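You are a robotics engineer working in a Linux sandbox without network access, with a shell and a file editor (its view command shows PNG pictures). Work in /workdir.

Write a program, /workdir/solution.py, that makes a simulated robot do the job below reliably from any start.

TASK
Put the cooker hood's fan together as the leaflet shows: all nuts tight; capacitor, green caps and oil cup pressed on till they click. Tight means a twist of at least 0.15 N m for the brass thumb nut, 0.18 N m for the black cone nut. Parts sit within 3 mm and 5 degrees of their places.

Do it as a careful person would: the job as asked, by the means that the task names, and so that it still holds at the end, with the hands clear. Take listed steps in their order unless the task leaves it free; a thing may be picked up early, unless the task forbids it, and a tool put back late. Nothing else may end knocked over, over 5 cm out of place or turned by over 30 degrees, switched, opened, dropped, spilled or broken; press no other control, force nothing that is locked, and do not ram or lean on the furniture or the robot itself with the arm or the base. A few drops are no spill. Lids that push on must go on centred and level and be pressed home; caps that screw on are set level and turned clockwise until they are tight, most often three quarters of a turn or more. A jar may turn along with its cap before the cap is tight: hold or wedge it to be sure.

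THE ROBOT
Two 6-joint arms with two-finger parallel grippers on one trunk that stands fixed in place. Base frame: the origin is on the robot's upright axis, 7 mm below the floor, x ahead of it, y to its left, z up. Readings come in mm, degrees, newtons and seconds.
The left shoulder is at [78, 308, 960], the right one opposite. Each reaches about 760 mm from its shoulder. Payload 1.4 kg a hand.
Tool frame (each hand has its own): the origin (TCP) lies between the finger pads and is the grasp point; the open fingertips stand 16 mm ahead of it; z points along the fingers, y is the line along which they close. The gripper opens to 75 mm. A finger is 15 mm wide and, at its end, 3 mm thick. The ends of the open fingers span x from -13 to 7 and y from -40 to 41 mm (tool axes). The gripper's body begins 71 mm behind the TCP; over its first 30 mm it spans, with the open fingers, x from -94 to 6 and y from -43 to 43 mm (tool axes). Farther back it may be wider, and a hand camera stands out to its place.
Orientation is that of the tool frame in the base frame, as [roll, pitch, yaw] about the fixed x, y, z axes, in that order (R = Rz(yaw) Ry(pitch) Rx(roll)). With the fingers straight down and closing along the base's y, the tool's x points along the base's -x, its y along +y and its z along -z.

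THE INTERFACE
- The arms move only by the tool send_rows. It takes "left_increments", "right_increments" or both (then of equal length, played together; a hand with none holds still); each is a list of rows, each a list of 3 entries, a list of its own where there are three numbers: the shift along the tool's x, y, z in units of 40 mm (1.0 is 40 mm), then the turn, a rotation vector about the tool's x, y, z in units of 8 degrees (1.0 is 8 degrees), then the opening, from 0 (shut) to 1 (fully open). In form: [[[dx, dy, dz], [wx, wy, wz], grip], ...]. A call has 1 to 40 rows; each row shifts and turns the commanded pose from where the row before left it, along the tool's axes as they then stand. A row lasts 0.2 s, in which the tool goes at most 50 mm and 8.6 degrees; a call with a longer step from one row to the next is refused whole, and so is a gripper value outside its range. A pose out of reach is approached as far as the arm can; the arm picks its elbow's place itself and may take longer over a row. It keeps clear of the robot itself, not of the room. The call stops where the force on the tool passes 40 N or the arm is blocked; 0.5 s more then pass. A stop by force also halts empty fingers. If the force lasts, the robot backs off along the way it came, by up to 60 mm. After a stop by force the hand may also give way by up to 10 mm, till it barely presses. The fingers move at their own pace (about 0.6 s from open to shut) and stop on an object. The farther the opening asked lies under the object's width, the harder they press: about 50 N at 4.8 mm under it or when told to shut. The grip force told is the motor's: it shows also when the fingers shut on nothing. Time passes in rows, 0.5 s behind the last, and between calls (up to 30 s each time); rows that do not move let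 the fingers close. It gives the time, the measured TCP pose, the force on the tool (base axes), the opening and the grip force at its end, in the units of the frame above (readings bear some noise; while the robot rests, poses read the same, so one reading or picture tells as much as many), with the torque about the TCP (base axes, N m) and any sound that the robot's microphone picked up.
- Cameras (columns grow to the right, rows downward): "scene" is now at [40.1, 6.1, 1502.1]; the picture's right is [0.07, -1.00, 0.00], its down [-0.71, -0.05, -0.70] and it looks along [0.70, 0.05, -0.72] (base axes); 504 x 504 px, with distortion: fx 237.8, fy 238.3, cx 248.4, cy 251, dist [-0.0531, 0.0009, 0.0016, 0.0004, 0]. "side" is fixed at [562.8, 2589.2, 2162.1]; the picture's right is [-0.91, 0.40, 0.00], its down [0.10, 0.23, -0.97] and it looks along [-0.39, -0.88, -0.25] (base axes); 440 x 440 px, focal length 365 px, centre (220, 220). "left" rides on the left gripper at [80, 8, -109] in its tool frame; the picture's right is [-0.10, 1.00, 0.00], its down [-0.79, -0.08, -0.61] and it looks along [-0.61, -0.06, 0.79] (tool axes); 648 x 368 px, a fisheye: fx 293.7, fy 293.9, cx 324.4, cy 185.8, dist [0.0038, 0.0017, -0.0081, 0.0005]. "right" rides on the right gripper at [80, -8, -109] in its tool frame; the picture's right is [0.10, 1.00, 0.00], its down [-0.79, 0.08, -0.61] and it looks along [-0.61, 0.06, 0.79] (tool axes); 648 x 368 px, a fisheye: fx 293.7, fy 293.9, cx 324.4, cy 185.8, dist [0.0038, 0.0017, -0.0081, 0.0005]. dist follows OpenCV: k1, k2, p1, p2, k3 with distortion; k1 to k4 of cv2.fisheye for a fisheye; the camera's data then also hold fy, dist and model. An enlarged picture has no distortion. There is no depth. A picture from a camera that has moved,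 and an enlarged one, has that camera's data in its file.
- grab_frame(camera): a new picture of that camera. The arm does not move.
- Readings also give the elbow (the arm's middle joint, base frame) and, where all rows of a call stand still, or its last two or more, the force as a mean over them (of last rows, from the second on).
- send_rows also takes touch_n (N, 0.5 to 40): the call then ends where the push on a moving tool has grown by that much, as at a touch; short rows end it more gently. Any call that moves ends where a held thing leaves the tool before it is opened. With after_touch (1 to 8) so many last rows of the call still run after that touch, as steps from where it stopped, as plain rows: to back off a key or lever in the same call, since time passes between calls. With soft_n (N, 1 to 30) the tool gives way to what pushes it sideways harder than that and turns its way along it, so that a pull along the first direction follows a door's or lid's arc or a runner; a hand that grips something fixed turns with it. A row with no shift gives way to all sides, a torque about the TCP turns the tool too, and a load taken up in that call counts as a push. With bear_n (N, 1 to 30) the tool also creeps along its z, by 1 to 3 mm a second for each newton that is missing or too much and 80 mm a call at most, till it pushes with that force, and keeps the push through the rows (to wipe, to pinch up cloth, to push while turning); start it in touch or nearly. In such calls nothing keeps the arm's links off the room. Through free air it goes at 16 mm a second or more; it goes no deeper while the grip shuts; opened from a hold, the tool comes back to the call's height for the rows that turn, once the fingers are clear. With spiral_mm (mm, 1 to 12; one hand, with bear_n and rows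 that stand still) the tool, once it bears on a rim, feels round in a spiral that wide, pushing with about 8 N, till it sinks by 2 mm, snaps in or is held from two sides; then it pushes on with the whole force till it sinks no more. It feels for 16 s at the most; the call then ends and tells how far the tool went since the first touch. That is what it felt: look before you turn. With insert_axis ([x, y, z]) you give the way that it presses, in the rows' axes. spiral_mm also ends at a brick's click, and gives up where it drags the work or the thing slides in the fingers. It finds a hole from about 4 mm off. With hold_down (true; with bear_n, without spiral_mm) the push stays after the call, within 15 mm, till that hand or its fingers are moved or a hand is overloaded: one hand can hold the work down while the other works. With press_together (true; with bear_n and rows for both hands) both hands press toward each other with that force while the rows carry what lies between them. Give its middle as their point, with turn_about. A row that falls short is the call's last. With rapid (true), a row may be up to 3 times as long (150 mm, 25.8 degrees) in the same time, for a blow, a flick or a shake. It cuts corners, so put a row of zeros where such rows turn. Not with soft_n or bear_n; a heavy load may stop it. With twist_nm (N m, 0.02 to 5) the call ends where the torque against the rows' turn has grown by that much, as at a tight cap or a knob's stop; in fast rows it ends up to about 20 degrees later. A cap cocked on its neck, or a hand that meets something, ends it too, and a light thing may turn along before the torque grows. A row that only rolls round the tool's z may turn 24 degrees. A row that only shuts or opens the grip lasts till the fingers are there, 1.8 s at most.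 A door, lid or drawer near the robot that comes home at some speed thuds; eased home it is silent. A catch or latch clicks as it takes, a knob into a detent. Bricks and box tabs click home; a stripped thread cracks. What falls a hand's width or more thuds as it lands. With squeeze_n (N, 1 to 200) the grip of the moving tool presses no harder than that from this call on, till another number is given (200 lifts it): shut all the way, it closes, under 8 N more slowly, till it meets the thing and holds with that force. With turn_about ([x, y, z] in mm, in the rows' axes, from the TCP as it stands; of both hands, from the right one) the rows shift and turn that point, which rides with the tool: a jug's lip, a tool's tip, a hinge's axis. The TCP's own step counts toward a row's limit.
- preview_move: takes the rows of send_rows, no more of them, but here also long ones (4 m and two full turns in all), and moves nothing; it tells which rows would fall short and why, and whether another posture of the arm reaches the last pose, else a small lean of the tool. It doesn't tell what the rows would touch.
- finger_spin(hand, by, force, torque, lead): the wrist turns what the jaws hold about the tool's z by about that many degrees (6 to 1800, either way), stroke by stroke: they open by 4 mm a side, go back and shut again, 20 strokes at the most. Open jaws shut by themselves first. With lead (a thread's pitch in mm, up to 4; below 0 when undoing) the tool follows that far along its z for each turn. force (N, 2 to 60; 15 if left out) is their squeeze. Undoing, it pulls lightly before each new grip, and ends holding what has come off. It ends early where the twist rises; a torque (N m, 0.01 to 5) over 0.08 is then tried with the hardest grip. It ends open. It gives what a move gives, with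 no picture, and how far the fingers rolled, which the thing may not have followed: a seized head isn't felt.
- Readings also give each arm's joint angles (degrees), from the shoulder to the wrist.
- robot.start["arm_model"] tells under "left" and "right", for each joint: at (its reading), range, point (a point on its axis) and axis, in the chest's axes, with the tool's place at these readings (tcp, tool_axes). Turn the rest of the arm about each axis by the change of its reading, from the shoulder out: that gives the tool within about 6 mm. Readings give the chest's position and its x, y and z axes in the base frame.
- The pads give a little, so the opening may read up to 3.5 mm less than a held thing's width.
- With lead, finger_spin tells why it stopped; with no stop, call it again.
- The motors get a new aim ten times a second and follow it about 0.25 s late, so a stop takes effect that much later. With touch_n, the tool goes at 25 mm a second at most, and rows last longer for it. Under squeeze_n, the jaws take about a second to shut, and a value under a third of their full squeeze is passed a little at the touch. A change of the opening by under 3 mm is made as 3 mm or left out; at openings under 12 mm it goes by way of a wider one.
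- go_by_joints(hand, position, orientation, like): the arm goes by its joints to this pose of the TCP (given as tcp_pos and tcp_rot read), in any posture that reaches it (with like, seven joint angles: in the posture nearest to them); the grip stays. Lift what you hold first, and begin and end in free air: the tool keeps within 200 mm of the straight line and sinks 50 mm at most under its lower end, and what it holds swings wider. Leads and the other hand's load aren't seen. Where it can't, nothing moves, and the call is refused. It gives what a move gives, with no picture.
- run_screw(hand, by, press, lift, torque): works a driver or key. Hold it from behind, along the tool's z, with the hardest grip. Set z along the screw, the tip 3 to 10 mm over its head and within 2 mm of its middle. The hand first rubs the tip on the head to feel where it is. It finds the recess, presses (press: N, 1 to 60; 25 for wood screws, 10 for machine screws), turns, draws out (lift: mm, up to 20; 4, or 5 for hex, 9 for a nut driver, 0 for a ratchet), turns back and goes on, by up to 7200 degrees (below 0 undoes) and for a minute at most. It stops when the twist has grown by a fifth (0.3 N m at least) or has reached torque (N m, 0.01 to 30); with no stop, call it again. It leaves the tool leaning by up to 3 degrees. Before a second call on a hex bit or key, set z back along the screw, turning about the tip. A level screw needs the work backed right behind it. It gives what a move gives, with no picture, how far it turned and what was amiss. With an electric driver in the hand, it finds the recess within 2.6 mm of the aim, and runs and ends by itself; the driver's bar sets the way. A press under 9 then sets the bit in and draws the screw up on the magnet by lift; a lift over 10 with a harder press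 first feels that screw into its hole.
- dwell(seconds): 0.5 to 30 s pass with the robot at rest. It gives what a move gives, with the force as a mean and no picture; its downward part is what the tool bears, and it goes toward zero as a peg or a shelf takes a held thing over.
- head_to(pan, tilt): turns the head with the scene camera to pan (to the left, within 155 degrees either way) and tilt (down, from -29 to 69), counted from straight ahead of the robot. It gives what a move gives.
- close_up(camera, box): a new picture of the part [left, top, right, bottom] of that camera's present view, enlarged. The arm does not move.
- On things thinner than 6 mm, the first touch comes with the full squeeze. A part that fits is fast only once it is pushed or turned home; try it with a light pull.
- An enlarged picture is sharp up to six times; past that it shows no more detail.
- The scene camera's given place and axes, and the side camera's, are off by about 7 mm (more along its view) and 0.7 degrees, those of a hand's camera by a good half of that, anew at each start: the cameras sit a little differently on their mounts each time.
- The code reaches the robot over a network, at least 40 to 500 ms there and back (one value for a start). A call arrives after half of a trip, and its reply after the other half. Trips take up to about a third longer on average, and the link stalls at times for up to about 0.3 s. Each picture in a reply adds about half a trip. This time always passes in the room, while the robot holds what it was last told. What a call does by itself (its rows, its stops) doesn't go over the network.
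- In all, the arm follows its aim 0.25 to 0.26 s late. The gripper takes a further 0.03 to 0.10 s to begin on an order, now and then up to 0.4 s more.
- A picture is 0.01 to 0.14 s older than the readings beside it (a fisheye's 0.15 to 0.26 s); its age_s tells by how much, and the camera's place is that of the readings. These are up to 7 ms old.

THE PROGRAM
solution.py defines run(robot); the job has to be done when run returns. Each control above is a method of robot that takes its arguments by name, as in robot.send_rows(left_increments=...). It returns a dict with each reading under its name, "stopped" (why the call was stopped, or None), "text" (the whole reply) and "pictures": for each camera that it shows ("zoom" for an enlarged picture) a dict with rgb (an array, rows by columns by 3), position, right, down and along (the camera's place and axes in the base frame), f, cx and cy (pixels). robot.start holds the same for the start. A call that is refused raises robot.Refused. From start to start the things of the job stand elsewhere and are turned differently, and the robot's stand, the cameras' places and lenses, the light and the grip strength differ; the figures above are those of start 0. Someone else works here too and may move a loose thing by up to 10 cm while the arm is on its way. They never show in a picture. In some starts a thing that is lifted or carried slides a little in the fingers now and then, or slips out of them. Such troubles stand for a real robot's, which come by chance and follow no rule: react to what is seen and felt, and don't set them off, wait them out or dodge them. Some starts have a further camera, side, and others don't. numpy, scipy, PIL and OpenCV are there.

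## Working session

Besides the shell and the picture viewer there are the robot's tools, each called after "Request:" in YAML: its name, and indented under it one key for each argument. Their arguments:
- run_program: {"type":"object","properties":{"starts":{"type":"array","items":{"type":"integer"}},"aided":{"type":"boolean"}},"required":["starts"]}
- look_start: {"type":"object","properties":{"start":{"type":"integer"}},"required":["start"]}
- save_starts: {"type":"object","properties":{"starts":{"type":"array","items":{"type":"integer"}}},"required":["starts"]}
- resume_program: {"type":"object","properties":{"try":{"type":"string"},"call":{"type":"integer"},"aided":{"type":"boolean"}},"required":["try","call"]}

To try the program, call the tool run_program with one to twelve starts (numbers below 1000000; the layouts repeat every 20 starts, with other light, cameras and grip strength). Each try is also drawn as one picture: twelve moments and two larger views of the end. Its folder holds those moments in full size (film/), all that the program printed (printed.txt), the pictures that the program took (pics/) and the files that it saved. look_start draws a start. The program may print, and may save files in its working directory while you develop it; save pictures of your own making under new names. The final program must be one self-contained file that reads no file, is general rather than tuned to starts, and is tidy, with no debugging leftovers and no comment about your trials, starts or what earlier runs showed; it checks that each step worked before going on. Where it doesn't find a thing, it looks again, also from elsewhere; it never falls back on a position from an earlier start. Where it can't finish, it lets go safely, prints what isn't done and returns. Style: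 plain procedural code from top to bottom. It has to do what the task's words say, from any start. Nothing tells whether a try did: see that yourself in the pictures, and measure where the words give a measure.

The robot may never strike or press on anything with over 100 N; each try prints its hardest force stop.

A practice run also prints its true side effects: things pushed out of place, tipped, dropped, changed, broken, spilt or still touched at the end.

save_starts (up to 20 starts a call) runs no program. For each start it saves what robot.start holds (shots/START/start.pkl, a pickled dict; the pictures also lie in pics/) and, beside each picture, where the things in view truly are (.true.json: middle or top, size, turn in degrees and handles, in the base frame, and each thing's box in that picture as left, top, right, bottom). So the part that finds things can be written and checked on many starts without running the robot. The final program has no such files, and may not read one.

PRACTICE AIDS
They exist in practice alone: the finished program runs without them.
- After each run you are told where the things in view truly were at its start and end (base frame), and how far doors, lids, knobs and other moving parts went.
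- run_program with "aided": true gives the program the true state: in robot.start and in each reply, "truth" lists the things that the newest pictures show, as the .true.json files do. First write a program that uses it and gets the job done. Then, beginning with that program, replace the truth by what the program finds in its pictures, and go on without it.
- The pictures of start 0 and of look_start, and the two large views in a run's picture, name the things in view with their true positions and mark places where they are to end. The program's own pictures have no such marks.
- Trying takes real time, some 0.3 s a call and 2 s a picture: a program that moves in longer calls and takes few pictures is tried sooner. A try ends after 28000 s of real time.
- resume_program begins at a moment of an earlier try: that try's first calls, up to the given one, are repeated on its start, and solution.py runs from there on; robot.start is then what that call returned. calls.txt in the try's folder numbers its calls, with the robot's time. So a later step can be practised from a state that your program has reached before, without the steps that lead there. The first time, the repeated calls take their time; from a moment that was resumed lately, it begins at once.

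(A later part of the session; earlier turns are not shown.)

```bash
cd /workdir && sync && cat src/m4_paths.py src/m5_vision.py
```

```text
# ------------------------------------------------------------ keeping clear

# The gripper's body, its motor and wrist, the camera's stalk and the camera.
HAND_BOXES = np.array([[(-96, -45, -103), (8, 45, -66)], [(-79, -35, -215), (-9, 35, -101)],
                       [(-12, -15, -128), (80, 15, -112)],
                       [(78, -23, -139), (98, 23, -100)], [(69, -23, -129), (107, 23, -109)]], float)
FINGER_DEPTHS = np.array([0, 3, 8, 14, 27.6, 56, 66, 73, 87])           # back from the tip
FINGER_THICKNESS = np.array([2.3, 3, 3.9, 4.9, 7.3, 19.4, 23.6, 27, 27])
FINGER_BACK = np.array([-6.3, -8.4, -11.8, -16, -25.3, -45, -59, -93, -93])
FINGER_TIP = 16.0
HOME = np.array([-25.0, -15, 100, 75, 90, 0])
PATH_EFFORTS = ((22, 0), (8, 0), (8, 50), (4, 80), (1, 120))      # margins, and numbers of random postures
BODY_CORNERS = np.vstack([box_corners(box) for box in HAND_BOXES])
FINGER_CORNERS = np.array([(x, y, FINGER_TIP - depth)
                           for depth, thickness, back in zip(FINGER_DEPTHS, FINGER_THICKNESS, FINGER_BACK)
                           for x in (7, 0, back) for y in (0, thickness)])


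def finger_corners(width, side):
    return (FINGER_CORNERS + (0, width / 2, 0)) * (1, side, 1)


def gap_to_hand(points, width):
    """Least distance from the hand to points given in the tool's frame."""
    points = points[(np.abs(points - (5, 0, -100)) < (130, 95, 145)).all(axis=1)]
    if not len(points):
        return 25.0
    x, out, depth = points[:, 0], np.abs(points[:, 1]) - width / 2, FINGER_TIP - points[:, 2]
    fingers = np.max([-depth, x - 7, (np.interp(depth, FINGER_DEPTHS, FINGER_BACK) - x) * 0.82, -out,
                      out - np.interp(depth, FINGER_DEPTHS, FINGER_THICKNESS), depth - 87], axis=0)
    boxes = np.maximum(HAND_BOXES[:, :1] - points, points - HAND_BOXES[:, 1:]).max(axis=2)
    return min(fingers.min(), boxes.min())


def gap_to_wrist(hand, tool, points):
    """Least distance from the wrist's link and from its motor, which stands out away from the shoulder."""
    wrist = apply(tool, -WRIST_TO_TCP)
    slew = rot_z(heading(wrist - shoulder(hand)))
    x, _, z = -tool[:3, 2] @ slew
    out, aside, up = ((points[points[:, 2] > wrist[2] - 120] - wrist) @ slew @ rot_y(heading((z, x)))).T
    link = np.maximum(np.hypot(out, aside) - 38, np.abs(up - 52) - 53)
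    motor = np.maximum(np.hypot(aside, up) - 33, np.abs(out - 28) - 64)
    return np.minimum(link, motor).min(initial=99)


def gap_to_robot(points):
    """Least distance to the room that the robot keeps free round its crossbar and its shoulders."""
    x, y, z = points[:, 0], np.abs(points[:, 1]) - 300, points[:, 2]
    crossbar = np.sqrt((x + 30) ** 2 + np.maximum(y - 120, 0) ** 2 + (z - 830) ** 2).min() - 213
    return min(crossbar, np.sqrt((x - 60) ** 2 + y ** 2 + (z - 920) ** 2).min() - 110)


def slabs():
    """The flat things that a part may lie on, each as its pose and its far top corner."""
    corners = [PLATE_SLAB] + [IMPELLER_SLAB] * len(fitted('impeller'))
    return WORLD['mats'] + [(WORLD['plate']['pose'], corner) for corner in corners]


def gap_to_ground(points):
    """Least distance to table, mats and plate; from above, 2 mm closer counts as the same."""
    gap = points[:, 2].min() - WORLD['table'] + 2
    for frame, corner in slabs():
        local = apply(invert(frame), points)
        beside = (np.abs(local[:, :2]) - corner[:2]).max(axis=1)
        gap = min(gap, np.maximum(beside, local[:, 2] - corner[2] + 2).min())
    return gap


def pose_of(thing):
    """A fitted part rides with the plate."""
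    return WORLD['plate']['pose'] @ thing['seat'] if 'seat' in thing else thing['pose']


def middle_of(thing):
    return apply(pose_of(thing), SHAPES[thing['kind']]['centre'])


def reach_to(hand, thing):
    return length((middle_of(thing) - shoulder(hand))[:2])


def things(*but):
    """All known things that no hand holds."""
    left_out = [id(thing) for thing in but] + [id(arm['part']) for arm in ARM.values()]
    return [thing for thing in [WORLD['plate']] + WORLD['parts'] if id(thing) not in left_out]


def obstacles(*but, near=None):
    skins = [apply(pose_of(thing), SHAPES[thing['kind']]['skin']) for thing in things(*but)]
    points = np.vstack(skins + [WORLD['walls']])
    return points if near is None else points[np.linalg.norm(points - near, axis=1) < 270]


def clearance(hand, tool, width, points, load=None):
    """Least distance of the hand, and of its load (shape and hold), from everything."""
    local = apply(invert(tool), points)
    corners = apply(tool, np.vstack([BODY_CORNERS, finger_corners(width, 1), finger_corners(width, -1)]))
    gap = min(gap_to_hand(local, width), gap_to_wrist(hand, tool, points), gap_to_ground(corners), gap_to_robot(corners))
    if load:
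        shape, hold = load
        x, y, z = apply(invert(hold), local).T
        around = np.max([np.hypot(x, y) - shape['girth'], -z, z - shape['height']], axis=0)
        gap = min(gap, around.min(initial=99), gap_to_ground(apply(tool @ hold, shape['skin'][::5])))
    return gap


def load_of(hand):
    part = ARM[hand]['part']
    return part and (SHAPES[part['kind']], ARM[hand]['hold'])


def stepping_stones(hand, q):
    """Postures above and nearer than q, through which a path may go."""
    tool = tool_at(hand, q)
    outward = rot_z(-SIDE[hand] * q[0])
    stones = [np.r_[q[0], -5, 85, 60, 90, q[5] / 2], np.r_[q[0], HOME[1:]]]
    for rise, back in ((30, 0), (70, 0), (120, 0), (50, 60), (130, 60), (200, 40), (200, 130)):
        for pitch in (0, 8, 16, 28, 45):
            leaning = turned_about(tool, tool[:3, 3], rotation_of(-pitch * outward[:, 1]))
            stone = joints_for(hand, shifted(leaning, rise * UP - back * outward[:, 0]), 2)
            if stone is not None:
                stones.append(stone)
                break
    return stones


def find_path(hand, goal, margin, scatter):
    """The shortest clear way over stepping stones and so many random postures, as joint-space corners, or None."""
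    arm = ARM[hand]
    points, load, width = obstacles(), load_of(hand), max(arm['width'], arm['opening'])
    nodes = [arm['q'], goal] + stepping_stones(hand, arm['q']) + stepping_stones(hand, goal)
    for end, size in itertools.product(nodes[:2], np.linspace(10, 90, scatter)):
        step = WORLD['random'].normal((0, 0, 1, 0, 0, 0), (0.6, 0.6, 0.5, 0.3, 0.3, 0.4)) * size
        q = joints_for(hand, shifted(tool_at(hand, end) @ pose(rotation_of(step[3:])), step[:3]))
        if q is not None and clearance(hand, tool_at(hand, q), width, points, load) > margin:
            nodes.append(q)
    frames = [tool_at(hand, q) for q in nodes]
    ends = [(frame[:3, 3], clearance(hand, frame, width, points, load) - 1) for frame in frames[:2]]

    def span(i, j):
        step = difference(frames[i], frames[j])
        return length(step[:3]) + 2 * length(step[3:])

    def is_clear(i, j):
        for q in np.linspace(nodes[i], nodes[j], 2 + int(span(i, j) / 14))[1:]:
            tool = tool_at(hand, q)
            needed = min([margin] + [gap + 0.2 * length(tool[:3, 3] - end) for end, gap in ends])
            if clearance(hand, tool, width, points, load) < needed:
                return False
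        return True

    queue, reached = [(0.0, 0.0, [0])], set()
    while queue:
        _, cost, route = heapq.heappop(queue)
        here = route[-1]
        if here in reached or (here and not is_clear(route[-2], here)):
            continue
        if here == 1:
            return [nodes[i] for i in route]
        reached.add(here)
        for there in set(range(len(nodes))) - reached:
            total = cost + span(here, there) + 20
            heapq.heappush(queue, (total + span(there, 1), total, route + [there]))
    return None


def travel(hand, goal):
    """Takes an arm to these joint angles, clear of all known things and of the other arm; tells whether it got there."""
    if goal is None or not (goal is HOME or go_home(OTHER[hand])):
        return False
    for _ in range(2):
        corners = next(filter(None, (find_path(hand, goal, *effort) for effort in PATH_EFFORTS)), None)
        if not corners:
            note('NO PATH', hand, ARM[hand]['q'], goal)  #DEV
            return False
        if follow(hand, paced(hand, corners, 40)) and is_near(hand, tool_at(hand, goal), 20):
            return True
        note('BUMP', hand, difference(tool_at(hand, goal), tool_now(hand)))  #DEV
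        dropped = ARM[hand]['part'] and not is_holding(hand)
        WORLD['surprise'] = tool_now(hand)[:3, 3]
        glide(hand, shifted(tool_now(hand), (8, 0, 35)))
        if dropped or goal is not HOME:
            break
    return False


def go_home(hand):
    return np.abs(ARM[hand]['q'] - HOME).max() < 10 or travel(hand, HOME)


def park():
    return all([go_home(hand) for hand in SIDE])
# ------------------------------------------------------------------- seeing

FISHEYE_FOCAL, FISHEYE_CENTRE, FISHEYE_SIZE = 293.8, np.array([324.0, 185.0]), np.array([648, 368])


def camera_now(hand):
    return tool_now(hand) @ camera_mount(hand, ARM[hand]['calibration'])


def take_view(hand, centre, half):
    """An enlarged picture of a square of the hand camera's frame. Its camera data refine the joint readings."""
    half = min(max(half, 54), 184)
    centre = np.clip(centre, half, FISHEYE_SIZE - half)
    box = [int(round(edge)) for edge in np.r_[centre - half, centre + half]]
    picture = WORLD['robot'].close_up(camera=hand, box=box)['pictures']['zoom']
    DEV['calls'] += 1  #DEV
    axes = np.array([picture['right'], picture['down'], picture['along']]).T @ CAMERA_MOUNT[hand][:3, :3].T
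    ARM[hand]['camera offsets'].append((np.array(picture['position']) - ARM[hand]['read'][0]) @ axes)
    q = inverse(hand, pose(axes, picture['position'] - axes @ np.median(ARM[hand]['camera offsets'], axis=0)))
    if len(ARM[hand]['camera offsets']) in (1, 5, 20, 100): note('mount', hand, np.median(ARM[hand]['camera offsets'], axis=0) - CAMERA_MOUNT[hand][:3, 3])  #DEV
    if q is not None:
        store_joints(hand, q)
    view = {'rgb': picture['rgb'], 'focal': picture['f'], 'centre': np.array([picture['cx'], picture['cy']]) - 0.5,
            'hand': hand, 'q': ARM[hand]['q'], 'camera': camera_now(hand)}
    view['free'] = free_pixels(view, tool_now(hand), ARM[hand]['width'])
    DEV['n'] += 1; view['n'] = DEV['n']; view['width'] = ARM[hand]['width']; view['tool'] = tool_now(hand)  #DEV
    pickle.dump({k: (v if k != 'rgb' else cv2.imencode('.jpg', v, [1, 96, cv2.IMWRITE_JPEG_SAMPLING_FACTOR, cv2.IMWRITE_JPEG_SAMPLING_FACTOR_444])[1]) for k, v in view.items() if k != 'free'}, open('view%03d.pkl' % DEV['n'], 'wb'))  #DEV
    return view


def photograph(hand, point, radius):
    """An enlarged picture of a ball in space."""
    seen = apply(invert(camera_now(hand)), point)
    centre = FISHEYE_CENTRE + FISHEYE_FOCAL * math.atan2(length(seen[:2]), seen[2]) * unit(seen[:2])
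    return take_view(hand, centre, FISHEYE_FOCAL * math.atan(radius / length(seen)))


def project(view, points):
    seen = apply(invert(view['camera']), points)
    return seen[..., :2] / np.maximum(seen[..., 2:], 1) * view['focal'] + view['centre']


def back_project(view, pixel, height):
    ray = view['camera'][:3, :3] @ np.r_[(pixel - view['centre']) / view['focal'], 1]
    return view['camera'][:3, 3] + ray * (height - view['camera'][2, 3]) / min(ray[2], -0.05)


def free_pixels(view, tool, width):
    """Marks what the hand's own fingers and body leave uncovered."""
    free = np.zeros(view['rgb'].shape[:2], np.uint8)
    free[2:-2, 2:-2] = 1
    border = int(view['focal'] * (0.012 if WORLD['mats'] else 0.04))
    pieces = [finger_corners(width, side)[rows] for side in (1, -1) for rows in (slice(30), slice(24, 42), slice(36, 54))]
    for corners in pieces + [box_corners(HAND_BOXES[0])]:
        hull = cv2.convexHull(project(view, apply(tool, corners)).astype(np.int32))
        cv2.fillConvexPoly(free, hull, 0)
        cv2.polylines(free, [hull], True, 0, 2 * border + 1)
    return free


def is_free(view, pixels):
    cells = np.clip(np.round(pixels).astype(int), 0, np.array(view['free'].shape[::-1]) - 1)
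    return view['free'][cells[..., 1], cells[..., 0]] > 0


# Each colour's log red/green, log blue/green and log brightness, and how much each may vary.
COLOURS = {'wood': ((0.26, -0.27, 4.85), (0.05, 0.06, 0.6)), 'yellow': ((0.13, -0.51, 5.03), (0.05, 0.09, 0.5)),
           'orange': ((0.39, -0.38, 4.97), (0.05, 0.06, 0.4)), 'grey': ((0.02, -0.04, 4.95), (0.08, 0.08, 0.7)),
           'black': ((0.0, 0.01, 4.35), (0.08, 0.08, 0.35)), 'white': ((0.04, -0.07, 5.35), (0.07, 0.07, 0.25)),
           'red': ((0.81, -0.12, 4.55), (0.15, 0.1, 0.6)), 'green': ((-0.6, -0.5, 4.65), (0.2, 0.2, 0.6)),
           'blue': ((-0.35, 0.4, 4.65), (0.2, 0.2, 0.6)), 'brass': ((0.26, -0.82, 4.45), (0.08, 0.14, 0.4)),
           'brown': ((0.44, -0.58, 4.6), (0.08, 0.1, 0.3)), 'slate': ((-0.01, 0.0, 4.4), (0.1, 0.15, 0.35))}
FINGER_TINT = (0.037, -0.039)


def log_colours(view):
    logs = np.log(cv2.resize(view['rgb'], None, fx=0.5, fy=0.5, interpolation=cv2.INTER_AREA) + np.float32(8))
    return cv2.transform(logs, np.array([[1, -1, 0], [0, -1, 1], [1 / 3] * 3]))


def colour_cast(view):
    """The camera's tint, as it shows on the hand's own grey fingers."""
    fingers = cv2.erode(1 - view['free'][::2, ::2], np.ones((25, 25), np.uint8)) > 0
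    return np.median(log_colours(view)[fingers], axis=0)[:2] - FINGER_TINT


def colours(view):
    """The picture at half size in log colours, balanced on the table and the mats."""
    if 'colours' not in view:
        image, balance = log_colours(view), np.r_[ARM[view['hand']]['cast'], 0]
        sample = image[::4, ::4][view['free'][::8, ::8] > 0]
        offsets = sample[:, None] - [COLOURS[name][0] for name in ('wood', 'yellow', 'orange')]
        for _ in range(2):
            near = offsets[np.linalg.norm((offsets - balance)[..., :2], axis=2) < 0.05]
            balance = np.median(near, axis=0) if len(near) > 150 else balance
        view['colours'] = image - np.float32(balance)
    return view['colours']


def likeness(view, colour):
    """How much each free pixel of the half-size picture is of this colour."""
    middle, sigma = np.float32(COLOURS[colour])
    misses = cv2.transform(np.square((colours(view) - middle) / sigma), np.ones((1, 3)))
    return np.exp(-0.5 * misses) * view['free'][::2, ::2]


def gradients(view):
    if 'gradients' not in view:
        image = 20 * np.sqrt(cv2.GaussianBlur(view['rgb'].astype(np.float32), (0, 0), 0.9) + 10)
        view['gradients'] = [cv2.Sobel(image, -1, 1, 0, scale=0.125), cv2.Sobel(image, -1, 0, 1, scale=0.125)]
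    return view['gradients']


def edge_maps(view):
    """Edge strength in each of eight directions, at a quarter of the picture's size."""
    if 'edge_maps' not in view:
        gx, gy = gradients(view)
        xx, yy, xy = [cv2.pyrDown(cv2.transform(product, np.ones((1, 3)))) for product in (gx * gx, gy * gy, gx * gy)]
        view['edge_maps'] = []
        for angle in np.arange(8) * math.pi / 8:
            c, s = math.cos(angle), math.sin(angle)
            power = xx * (c * c) + yy * (s * s) + xy * (2 * c * s)
            strength = power / (power + 8) * np.square(np.square(power / (xx + yy + 1e-6)))
            coarse = cv2.dilate(strength, np.ones((3, 3), np.uint8))[::2, ::2]
            view['edge_maps'].append(cv2.GaussianBlur(coarse, (0, 0), 0.7))
    return view['edge_maps']


def hidden_by(shape, frame, points, eye):
    """Which points this solid hides from the eye."""
    back = np.linalg.inv(frame)
    points, eye = apply(back, points), apply(back, eye)
    far = np.linalg.norm(eye - points, axis=1, keepdims=True)
    rays = (eye - points) / far
    near = np.linalg.norm(np.cross(shape['centre'] - points, rays), axis=1) < shape['size']
    p, d, far = points[near], rays[near], far[near]
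    level = shape['cones'][:, 3] == shape['cones'][:, 5]
    with np.errstate(all='ignore'):
        x, y, r0, z0, r1, _ = shape['cones'][level].T
        t = (z0 - p[:, 2:]) / d[:, 2:]
        r = np.hypot(p[:, :1] + t * d[:, :1] - x, p[:, 1:2] + t * d[:, 1:2] - y)
        hit = ((t > 0.6) & (t < far) & ((r - r0) * (r - r1) < 0)).any(axis=1)
        x, y, r0, z0, r1, z1 = shape['cones'][~level].T
        slope = (r1 - r0) / (z1 - z0)
        x, y, r = p[:, :1] - x, p[:, 1:2] - y, r0 + slope * (p[:, 2:] - z0) - 0.02
        a = d[:, :1] ** 2 + d[:, 1:2] ** 2 - (slope * d[:, 2:]) ** 2
        b = x * d[:, :1] + y * d[:, 1:2] - r * slope * d[:, 2:]
        root = np.sqrt(b * b - a * (x * x + y * y - r * r))
        for t in ((root - b) / a, (-root - b) / a):
            z = p[:, 2:] + t * d[:, 2:]
            hit |= ((t > 0.6) & (t < far) & ((z - z0) * (z - z1) < 0)).any(axis=1)
        for low, high, turn in shape['blocks']:
            t0, t1 = (low + 0.02 - p @ turn) / (d @ turn), (high - 0.02 - p @ turn) / (d @ turn)
            enter, leave = np.minimum(t0, t1).max(axis=1), np.maximum(t0, t1).min(axis=1)
            hit |= (leave > enter) & (leave > 0.6) & (enter < far[:, 0])
    near[near] = hit
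    return near


def is_hidden(view, points, solids):
    """Which points lie outside the picture, or behind the hand or one of these solids."""
    hidden = ~is_free(view, project(view, points))
    for shape, frame in solids:
        hidden[~hidden] = hidden_by(shape, frame, points[~hidden], view['camera'][:3, 3])
    return hidden


def hidden_share(hand, tool, point, radius, blockers):
    """How much of a ball's top and sides these solids hide from the hand's camera."""
    eye, ball = apply(tool, CAMERA_MOUNT[hand][:3, 3]), point + radius * np.vstack([np.eye(3), -np.eye(3)[:2]])
    return np.any([hidden_by(shape, frame, ball, eye) for shape, frame in blockers], axis=0).mean()


def edges_of(shape, frame, eye):
    """Points and tangents of a solid's creases and of its silhouette from the eye."""
    eye = apply(np.linalg.inv(frame), eye)
    x, y, radius, z, slope, rise = shape['walls'].T
    cosine = (radius + slope * (eye[2] - z)) / (np.hypot(eye[0] - x, eye[1] - y) + 1e-6)
    shown = np.einsum('nij,nj->ni', shape['flanks'], eye - shape['creases']).prod(axis=1) <= 0
    points, tangents = [shape['creases'][shown]], [shape['tangents'][shown]]
    for side in (1, -1):
        angle = np.arctan2(eye[1] - y, eye[0] - x) + side * np.arccos(np.clip(cosine, -1, 1))
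        c, s, real = np.cos(angle), np.sin(angle), np.abs(cosine) < 1
        points.append(np.c_[x + radius * c, y + radius * s, z][real])
        tangents.append(np.c_[slope * c * rise, slope * s * rise, rise][real])
    return apply(frame, np.vstack(points)), np.vstack(tangents) @ frame[:3, :3].T


def outline(view, model, frame, blockers=()):
    """The visible edges of a model (shapes with their poses in it): points, pixels, normals, lengths."""
    eye = view['camera'][:3, 3]
    solids = [(shape, frame @ seat) for shape, seat in model]
    points, tangents = map(np.vstack, zip(*[edges_of(shape, at, eye) for shape, at in solids]))
    shown = ~is_hidden(view, points, list(blockers) + solids[::-1])
    points, pixels = points[shown], project(view, points[shown])
    along = project(view, points + 0.01 * tangents[shown]) - pixels
    lengths = np.linalg.norm(along, axis=1) + 1e-9
    return points, pixels, along[:, ::-1] * (1, -1) / lengths[:, None], 100 * lengths


def edges_across(view, pixels, normals, reach):
    """Offsets and strengths of the picture's edges along each normal."""
    steps = np.arange(-reach - 1, reach + 2)
    where = (pixels[:, None] + steps[:, None] * normals[:, None]).astype(np.float32)
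    gx, gy = [cv2.remap(gradient, where, None, cv2.INTER_LINEAR) for gradient in gradients(view)]
    power = np.square(gx * normals[:, None, :1] + gy * normals[:, None, 1:]).sum(axis=2)
    strength = power / (power + 4) * (power / ((gx * gx + gy * gy).sum(axis=2) + 1e-6)) ** 4
    size = np.sqrt(power)
    a, b, c = size[:, :-2], size[:, 1:-1], size[:, 2:]
    offsets = steps[1:-1] + np.clip(0.5 * (a - c) / np.minimum(a - 2 * b + c, -1e-6), -0.5, 0.5)
    return offsets, np.where((b >= a) & (b > c), strength[:, 1:-1], 0)


def pixel_rates(view, points):
    """How each point's pixel moves with the point."""
    axes = view['camera'][:3, :3].T
    seen = apply(invert(view['camera']), points)[..., None]
    return (axes[:2] - seen[..., :2, :] / seen[..., 2:, :] * axes[2]) * view['focal'] / seen[..., 2:, :]


def align(view, model, frame, doubt, blockers=()):
    """Slides the model's outline over the picture to where it matches best."""
    points, pixels, normals, lengths = outline(view, model, frame, blockers)
    if len(points) < 10:
        return frame, 0.0
    rates = pixel_rates(view, points.mean(axis=0))
    scatter = rates @ doubt[:3, :3] @ rates.T + 4 * np.eye(2)
    reach = min(45, 1 + int(0.6 * math.sqrt(scatter.diagonal().max())))
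    maps = [np.pad(strength, reach + 1) for strength in edge_maps(view)]
    votes = np.zeros((2 * reach + 1, 2 * reach + 1), np.float32)
    bins = np.round(np.arctan2(normals[:, 1], normals[:, 0]) * 8 / math.pi).astype(int) % 8
    for (x, y), direction in zip((np.round(pixels / 4).astype(int) + 1).tolist(), bins.tolist()):
        votes += maps[direction][y:y + 2 * reach + 1, x:x + 2 * reach + 1]
    shifts = 4.0 * (np.indices(votes.shape)[::-1].reshape(2, -1).T - reach)
    scores = votes.ravel() / len(points) - 0.008 * (shifts @ np.linalg.inv(scatter) * shifts).sum(axis=1)
    best = shifts[scores.argmax()]
    return shifted(frame, doubt[:3, :3] @ rates.T @ np.linalg.solve(scatter, best)), scores.max()


def fit(view, model, expected, doubt, blockers=(), start=None, widths=(4, 2.5, 1.5, 1.0)):
    """Fits a model's pose to the picture's edges, given the expected pose and its covariance.

    The result's score is the share of the model's edges that the picture shows.
    """
    frame = align(view, model, expected, doubt, blockers)[0] if start is None else start
    middle = pose(np.eye(3), model[0][0]['centre'])
    trust = np.linalg.inv(doubt)
    for width in widths:
        points, pixels, normals, lengths = outline(view, model, frame, blockers)
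        if len(points) < 10:
            return {'pose': expected, 'doubt': doubt, 'score': 0.0, 'support': 0.0}
        local = apply(invert(frame), points)
        offsets, strengths = edges_across(view, pixels, normals, int(3 * width) + 1)
        lengths = np.minimum(lengths, 15)
        for _ in range(4):
            points, pivot = apply(frame, local), (frame @ middle)[:3, 3]
            misses = offsets - ((project(view, points) - pixels) * normals).sum(axis=1, keepdims=True)
            odds = strengths * np.exp(-0.5 * np.square(misses / width))
            total = odds.sum(axis=1)
            weights = total / (total + 0.25) * lengths / max(15, lengths.sum() / 80) / width
            slopes = np.einsum('ni,nij->nj', normals, pixel_rates(view, points))
            slopes = np.c_[slopes, np.radians(np.cross(points - pivot, slopes))]
            firmness = slopes.T @ (slopes * weights[:, None]) + trust
            pull = slopes.T @ (weights * (odds * misses).sum(axis=1) / (total + 1e-9))
            step = np.linalg.solve(firmness, pull + trust @ difference(expected @ middle, frame @ middle))
            frame = shifted(turned_about(frame, pivot, rotation_of(step[3:])), step[:3])
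    found = (strengths * np.exp(-0.5 * np.square(misses / 1.5))).max(axis=1)
    return {'pose': frame, 'doubt': np.linalg.inv(firmness), 'score': found @ lengths / lengths.sum(),
            'support': (found - 0.25) @ lengths}


def model_of(kind):
    return [(SHAPES[kind], np.eye(4))]


def blockers_for(hand, *but):
    """The solids that may stand between this hand's camera and what it looks at."""
    solids = [(SHAPES[thing['kind']], pose_of(thing)) for thing in things(*but)]
    solids += [(make_shape([], [((2 - x, 2 - y, 0), (x - 2, y - 2, z - 2.5), 0)], 80), frame)
               for frame, (x, y, z) in WORLD['mats']]
    load = load_of(hand)
    return solids + ([(load[0], tool_now(hand) @ load[1])] if load else [])


def viewpoints(hand, point, nearest, farthest, count, askew=10):
    """Random postures from which the hand's camera has a point in its open field."""
    random = WORLD['random']
    back = invert(camera_mount(hand, ARM[hand]['calibration']))
    bearing = heading(point - shoulder(hand))
    found = []
    for _ in range(60 * count):
        gaze = (rot_z(bearing + random.uniform(-60, 60)) @ rot_y(180 - random.uniform(12, 62))
                @ rot_z(90 + random.uniform(-2, 2) * askew))
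        axes = gaze @ rot_x(-random.uniform(4, 20)) @ rot_y(random.uniform(-askew, askew))
        q = joints_for(hand, pose(axes, point - gaze[:, 2] * random.uniform(nearest, farthest)) @ back, 3)
        if q is not None:
            found.append(q)
        if len(found) == count:
            break
    return found
def show(view, label, *items):  #DEV
    image = view['rgb'][..., ::-1].copy()  #DEV
    for model, frame, *rest in items:  #DEV
        for u in outline(view, model, frame, *rest)[1]: cv2.circle(image, tuple(np.round(u * 8).astype(int)), 10, (255, 0, 255), -1, cv2.LINE_AA, 3)  #DEV
    image = image[::-1, ::-1].copy()  #DEV
    for colour, thick in (((0, 0, 0), 6), ((255, 255, 255), 2)): cv2.putText(image, '%d %s' % (view['n'], label), (8, 634), 0, 1.1, colour, thick)  #DEV
    if DEV['save']: cv2.imwrite('v%03d.jpg' % view['n'], image)  #DEV
    return image  #DEV
```

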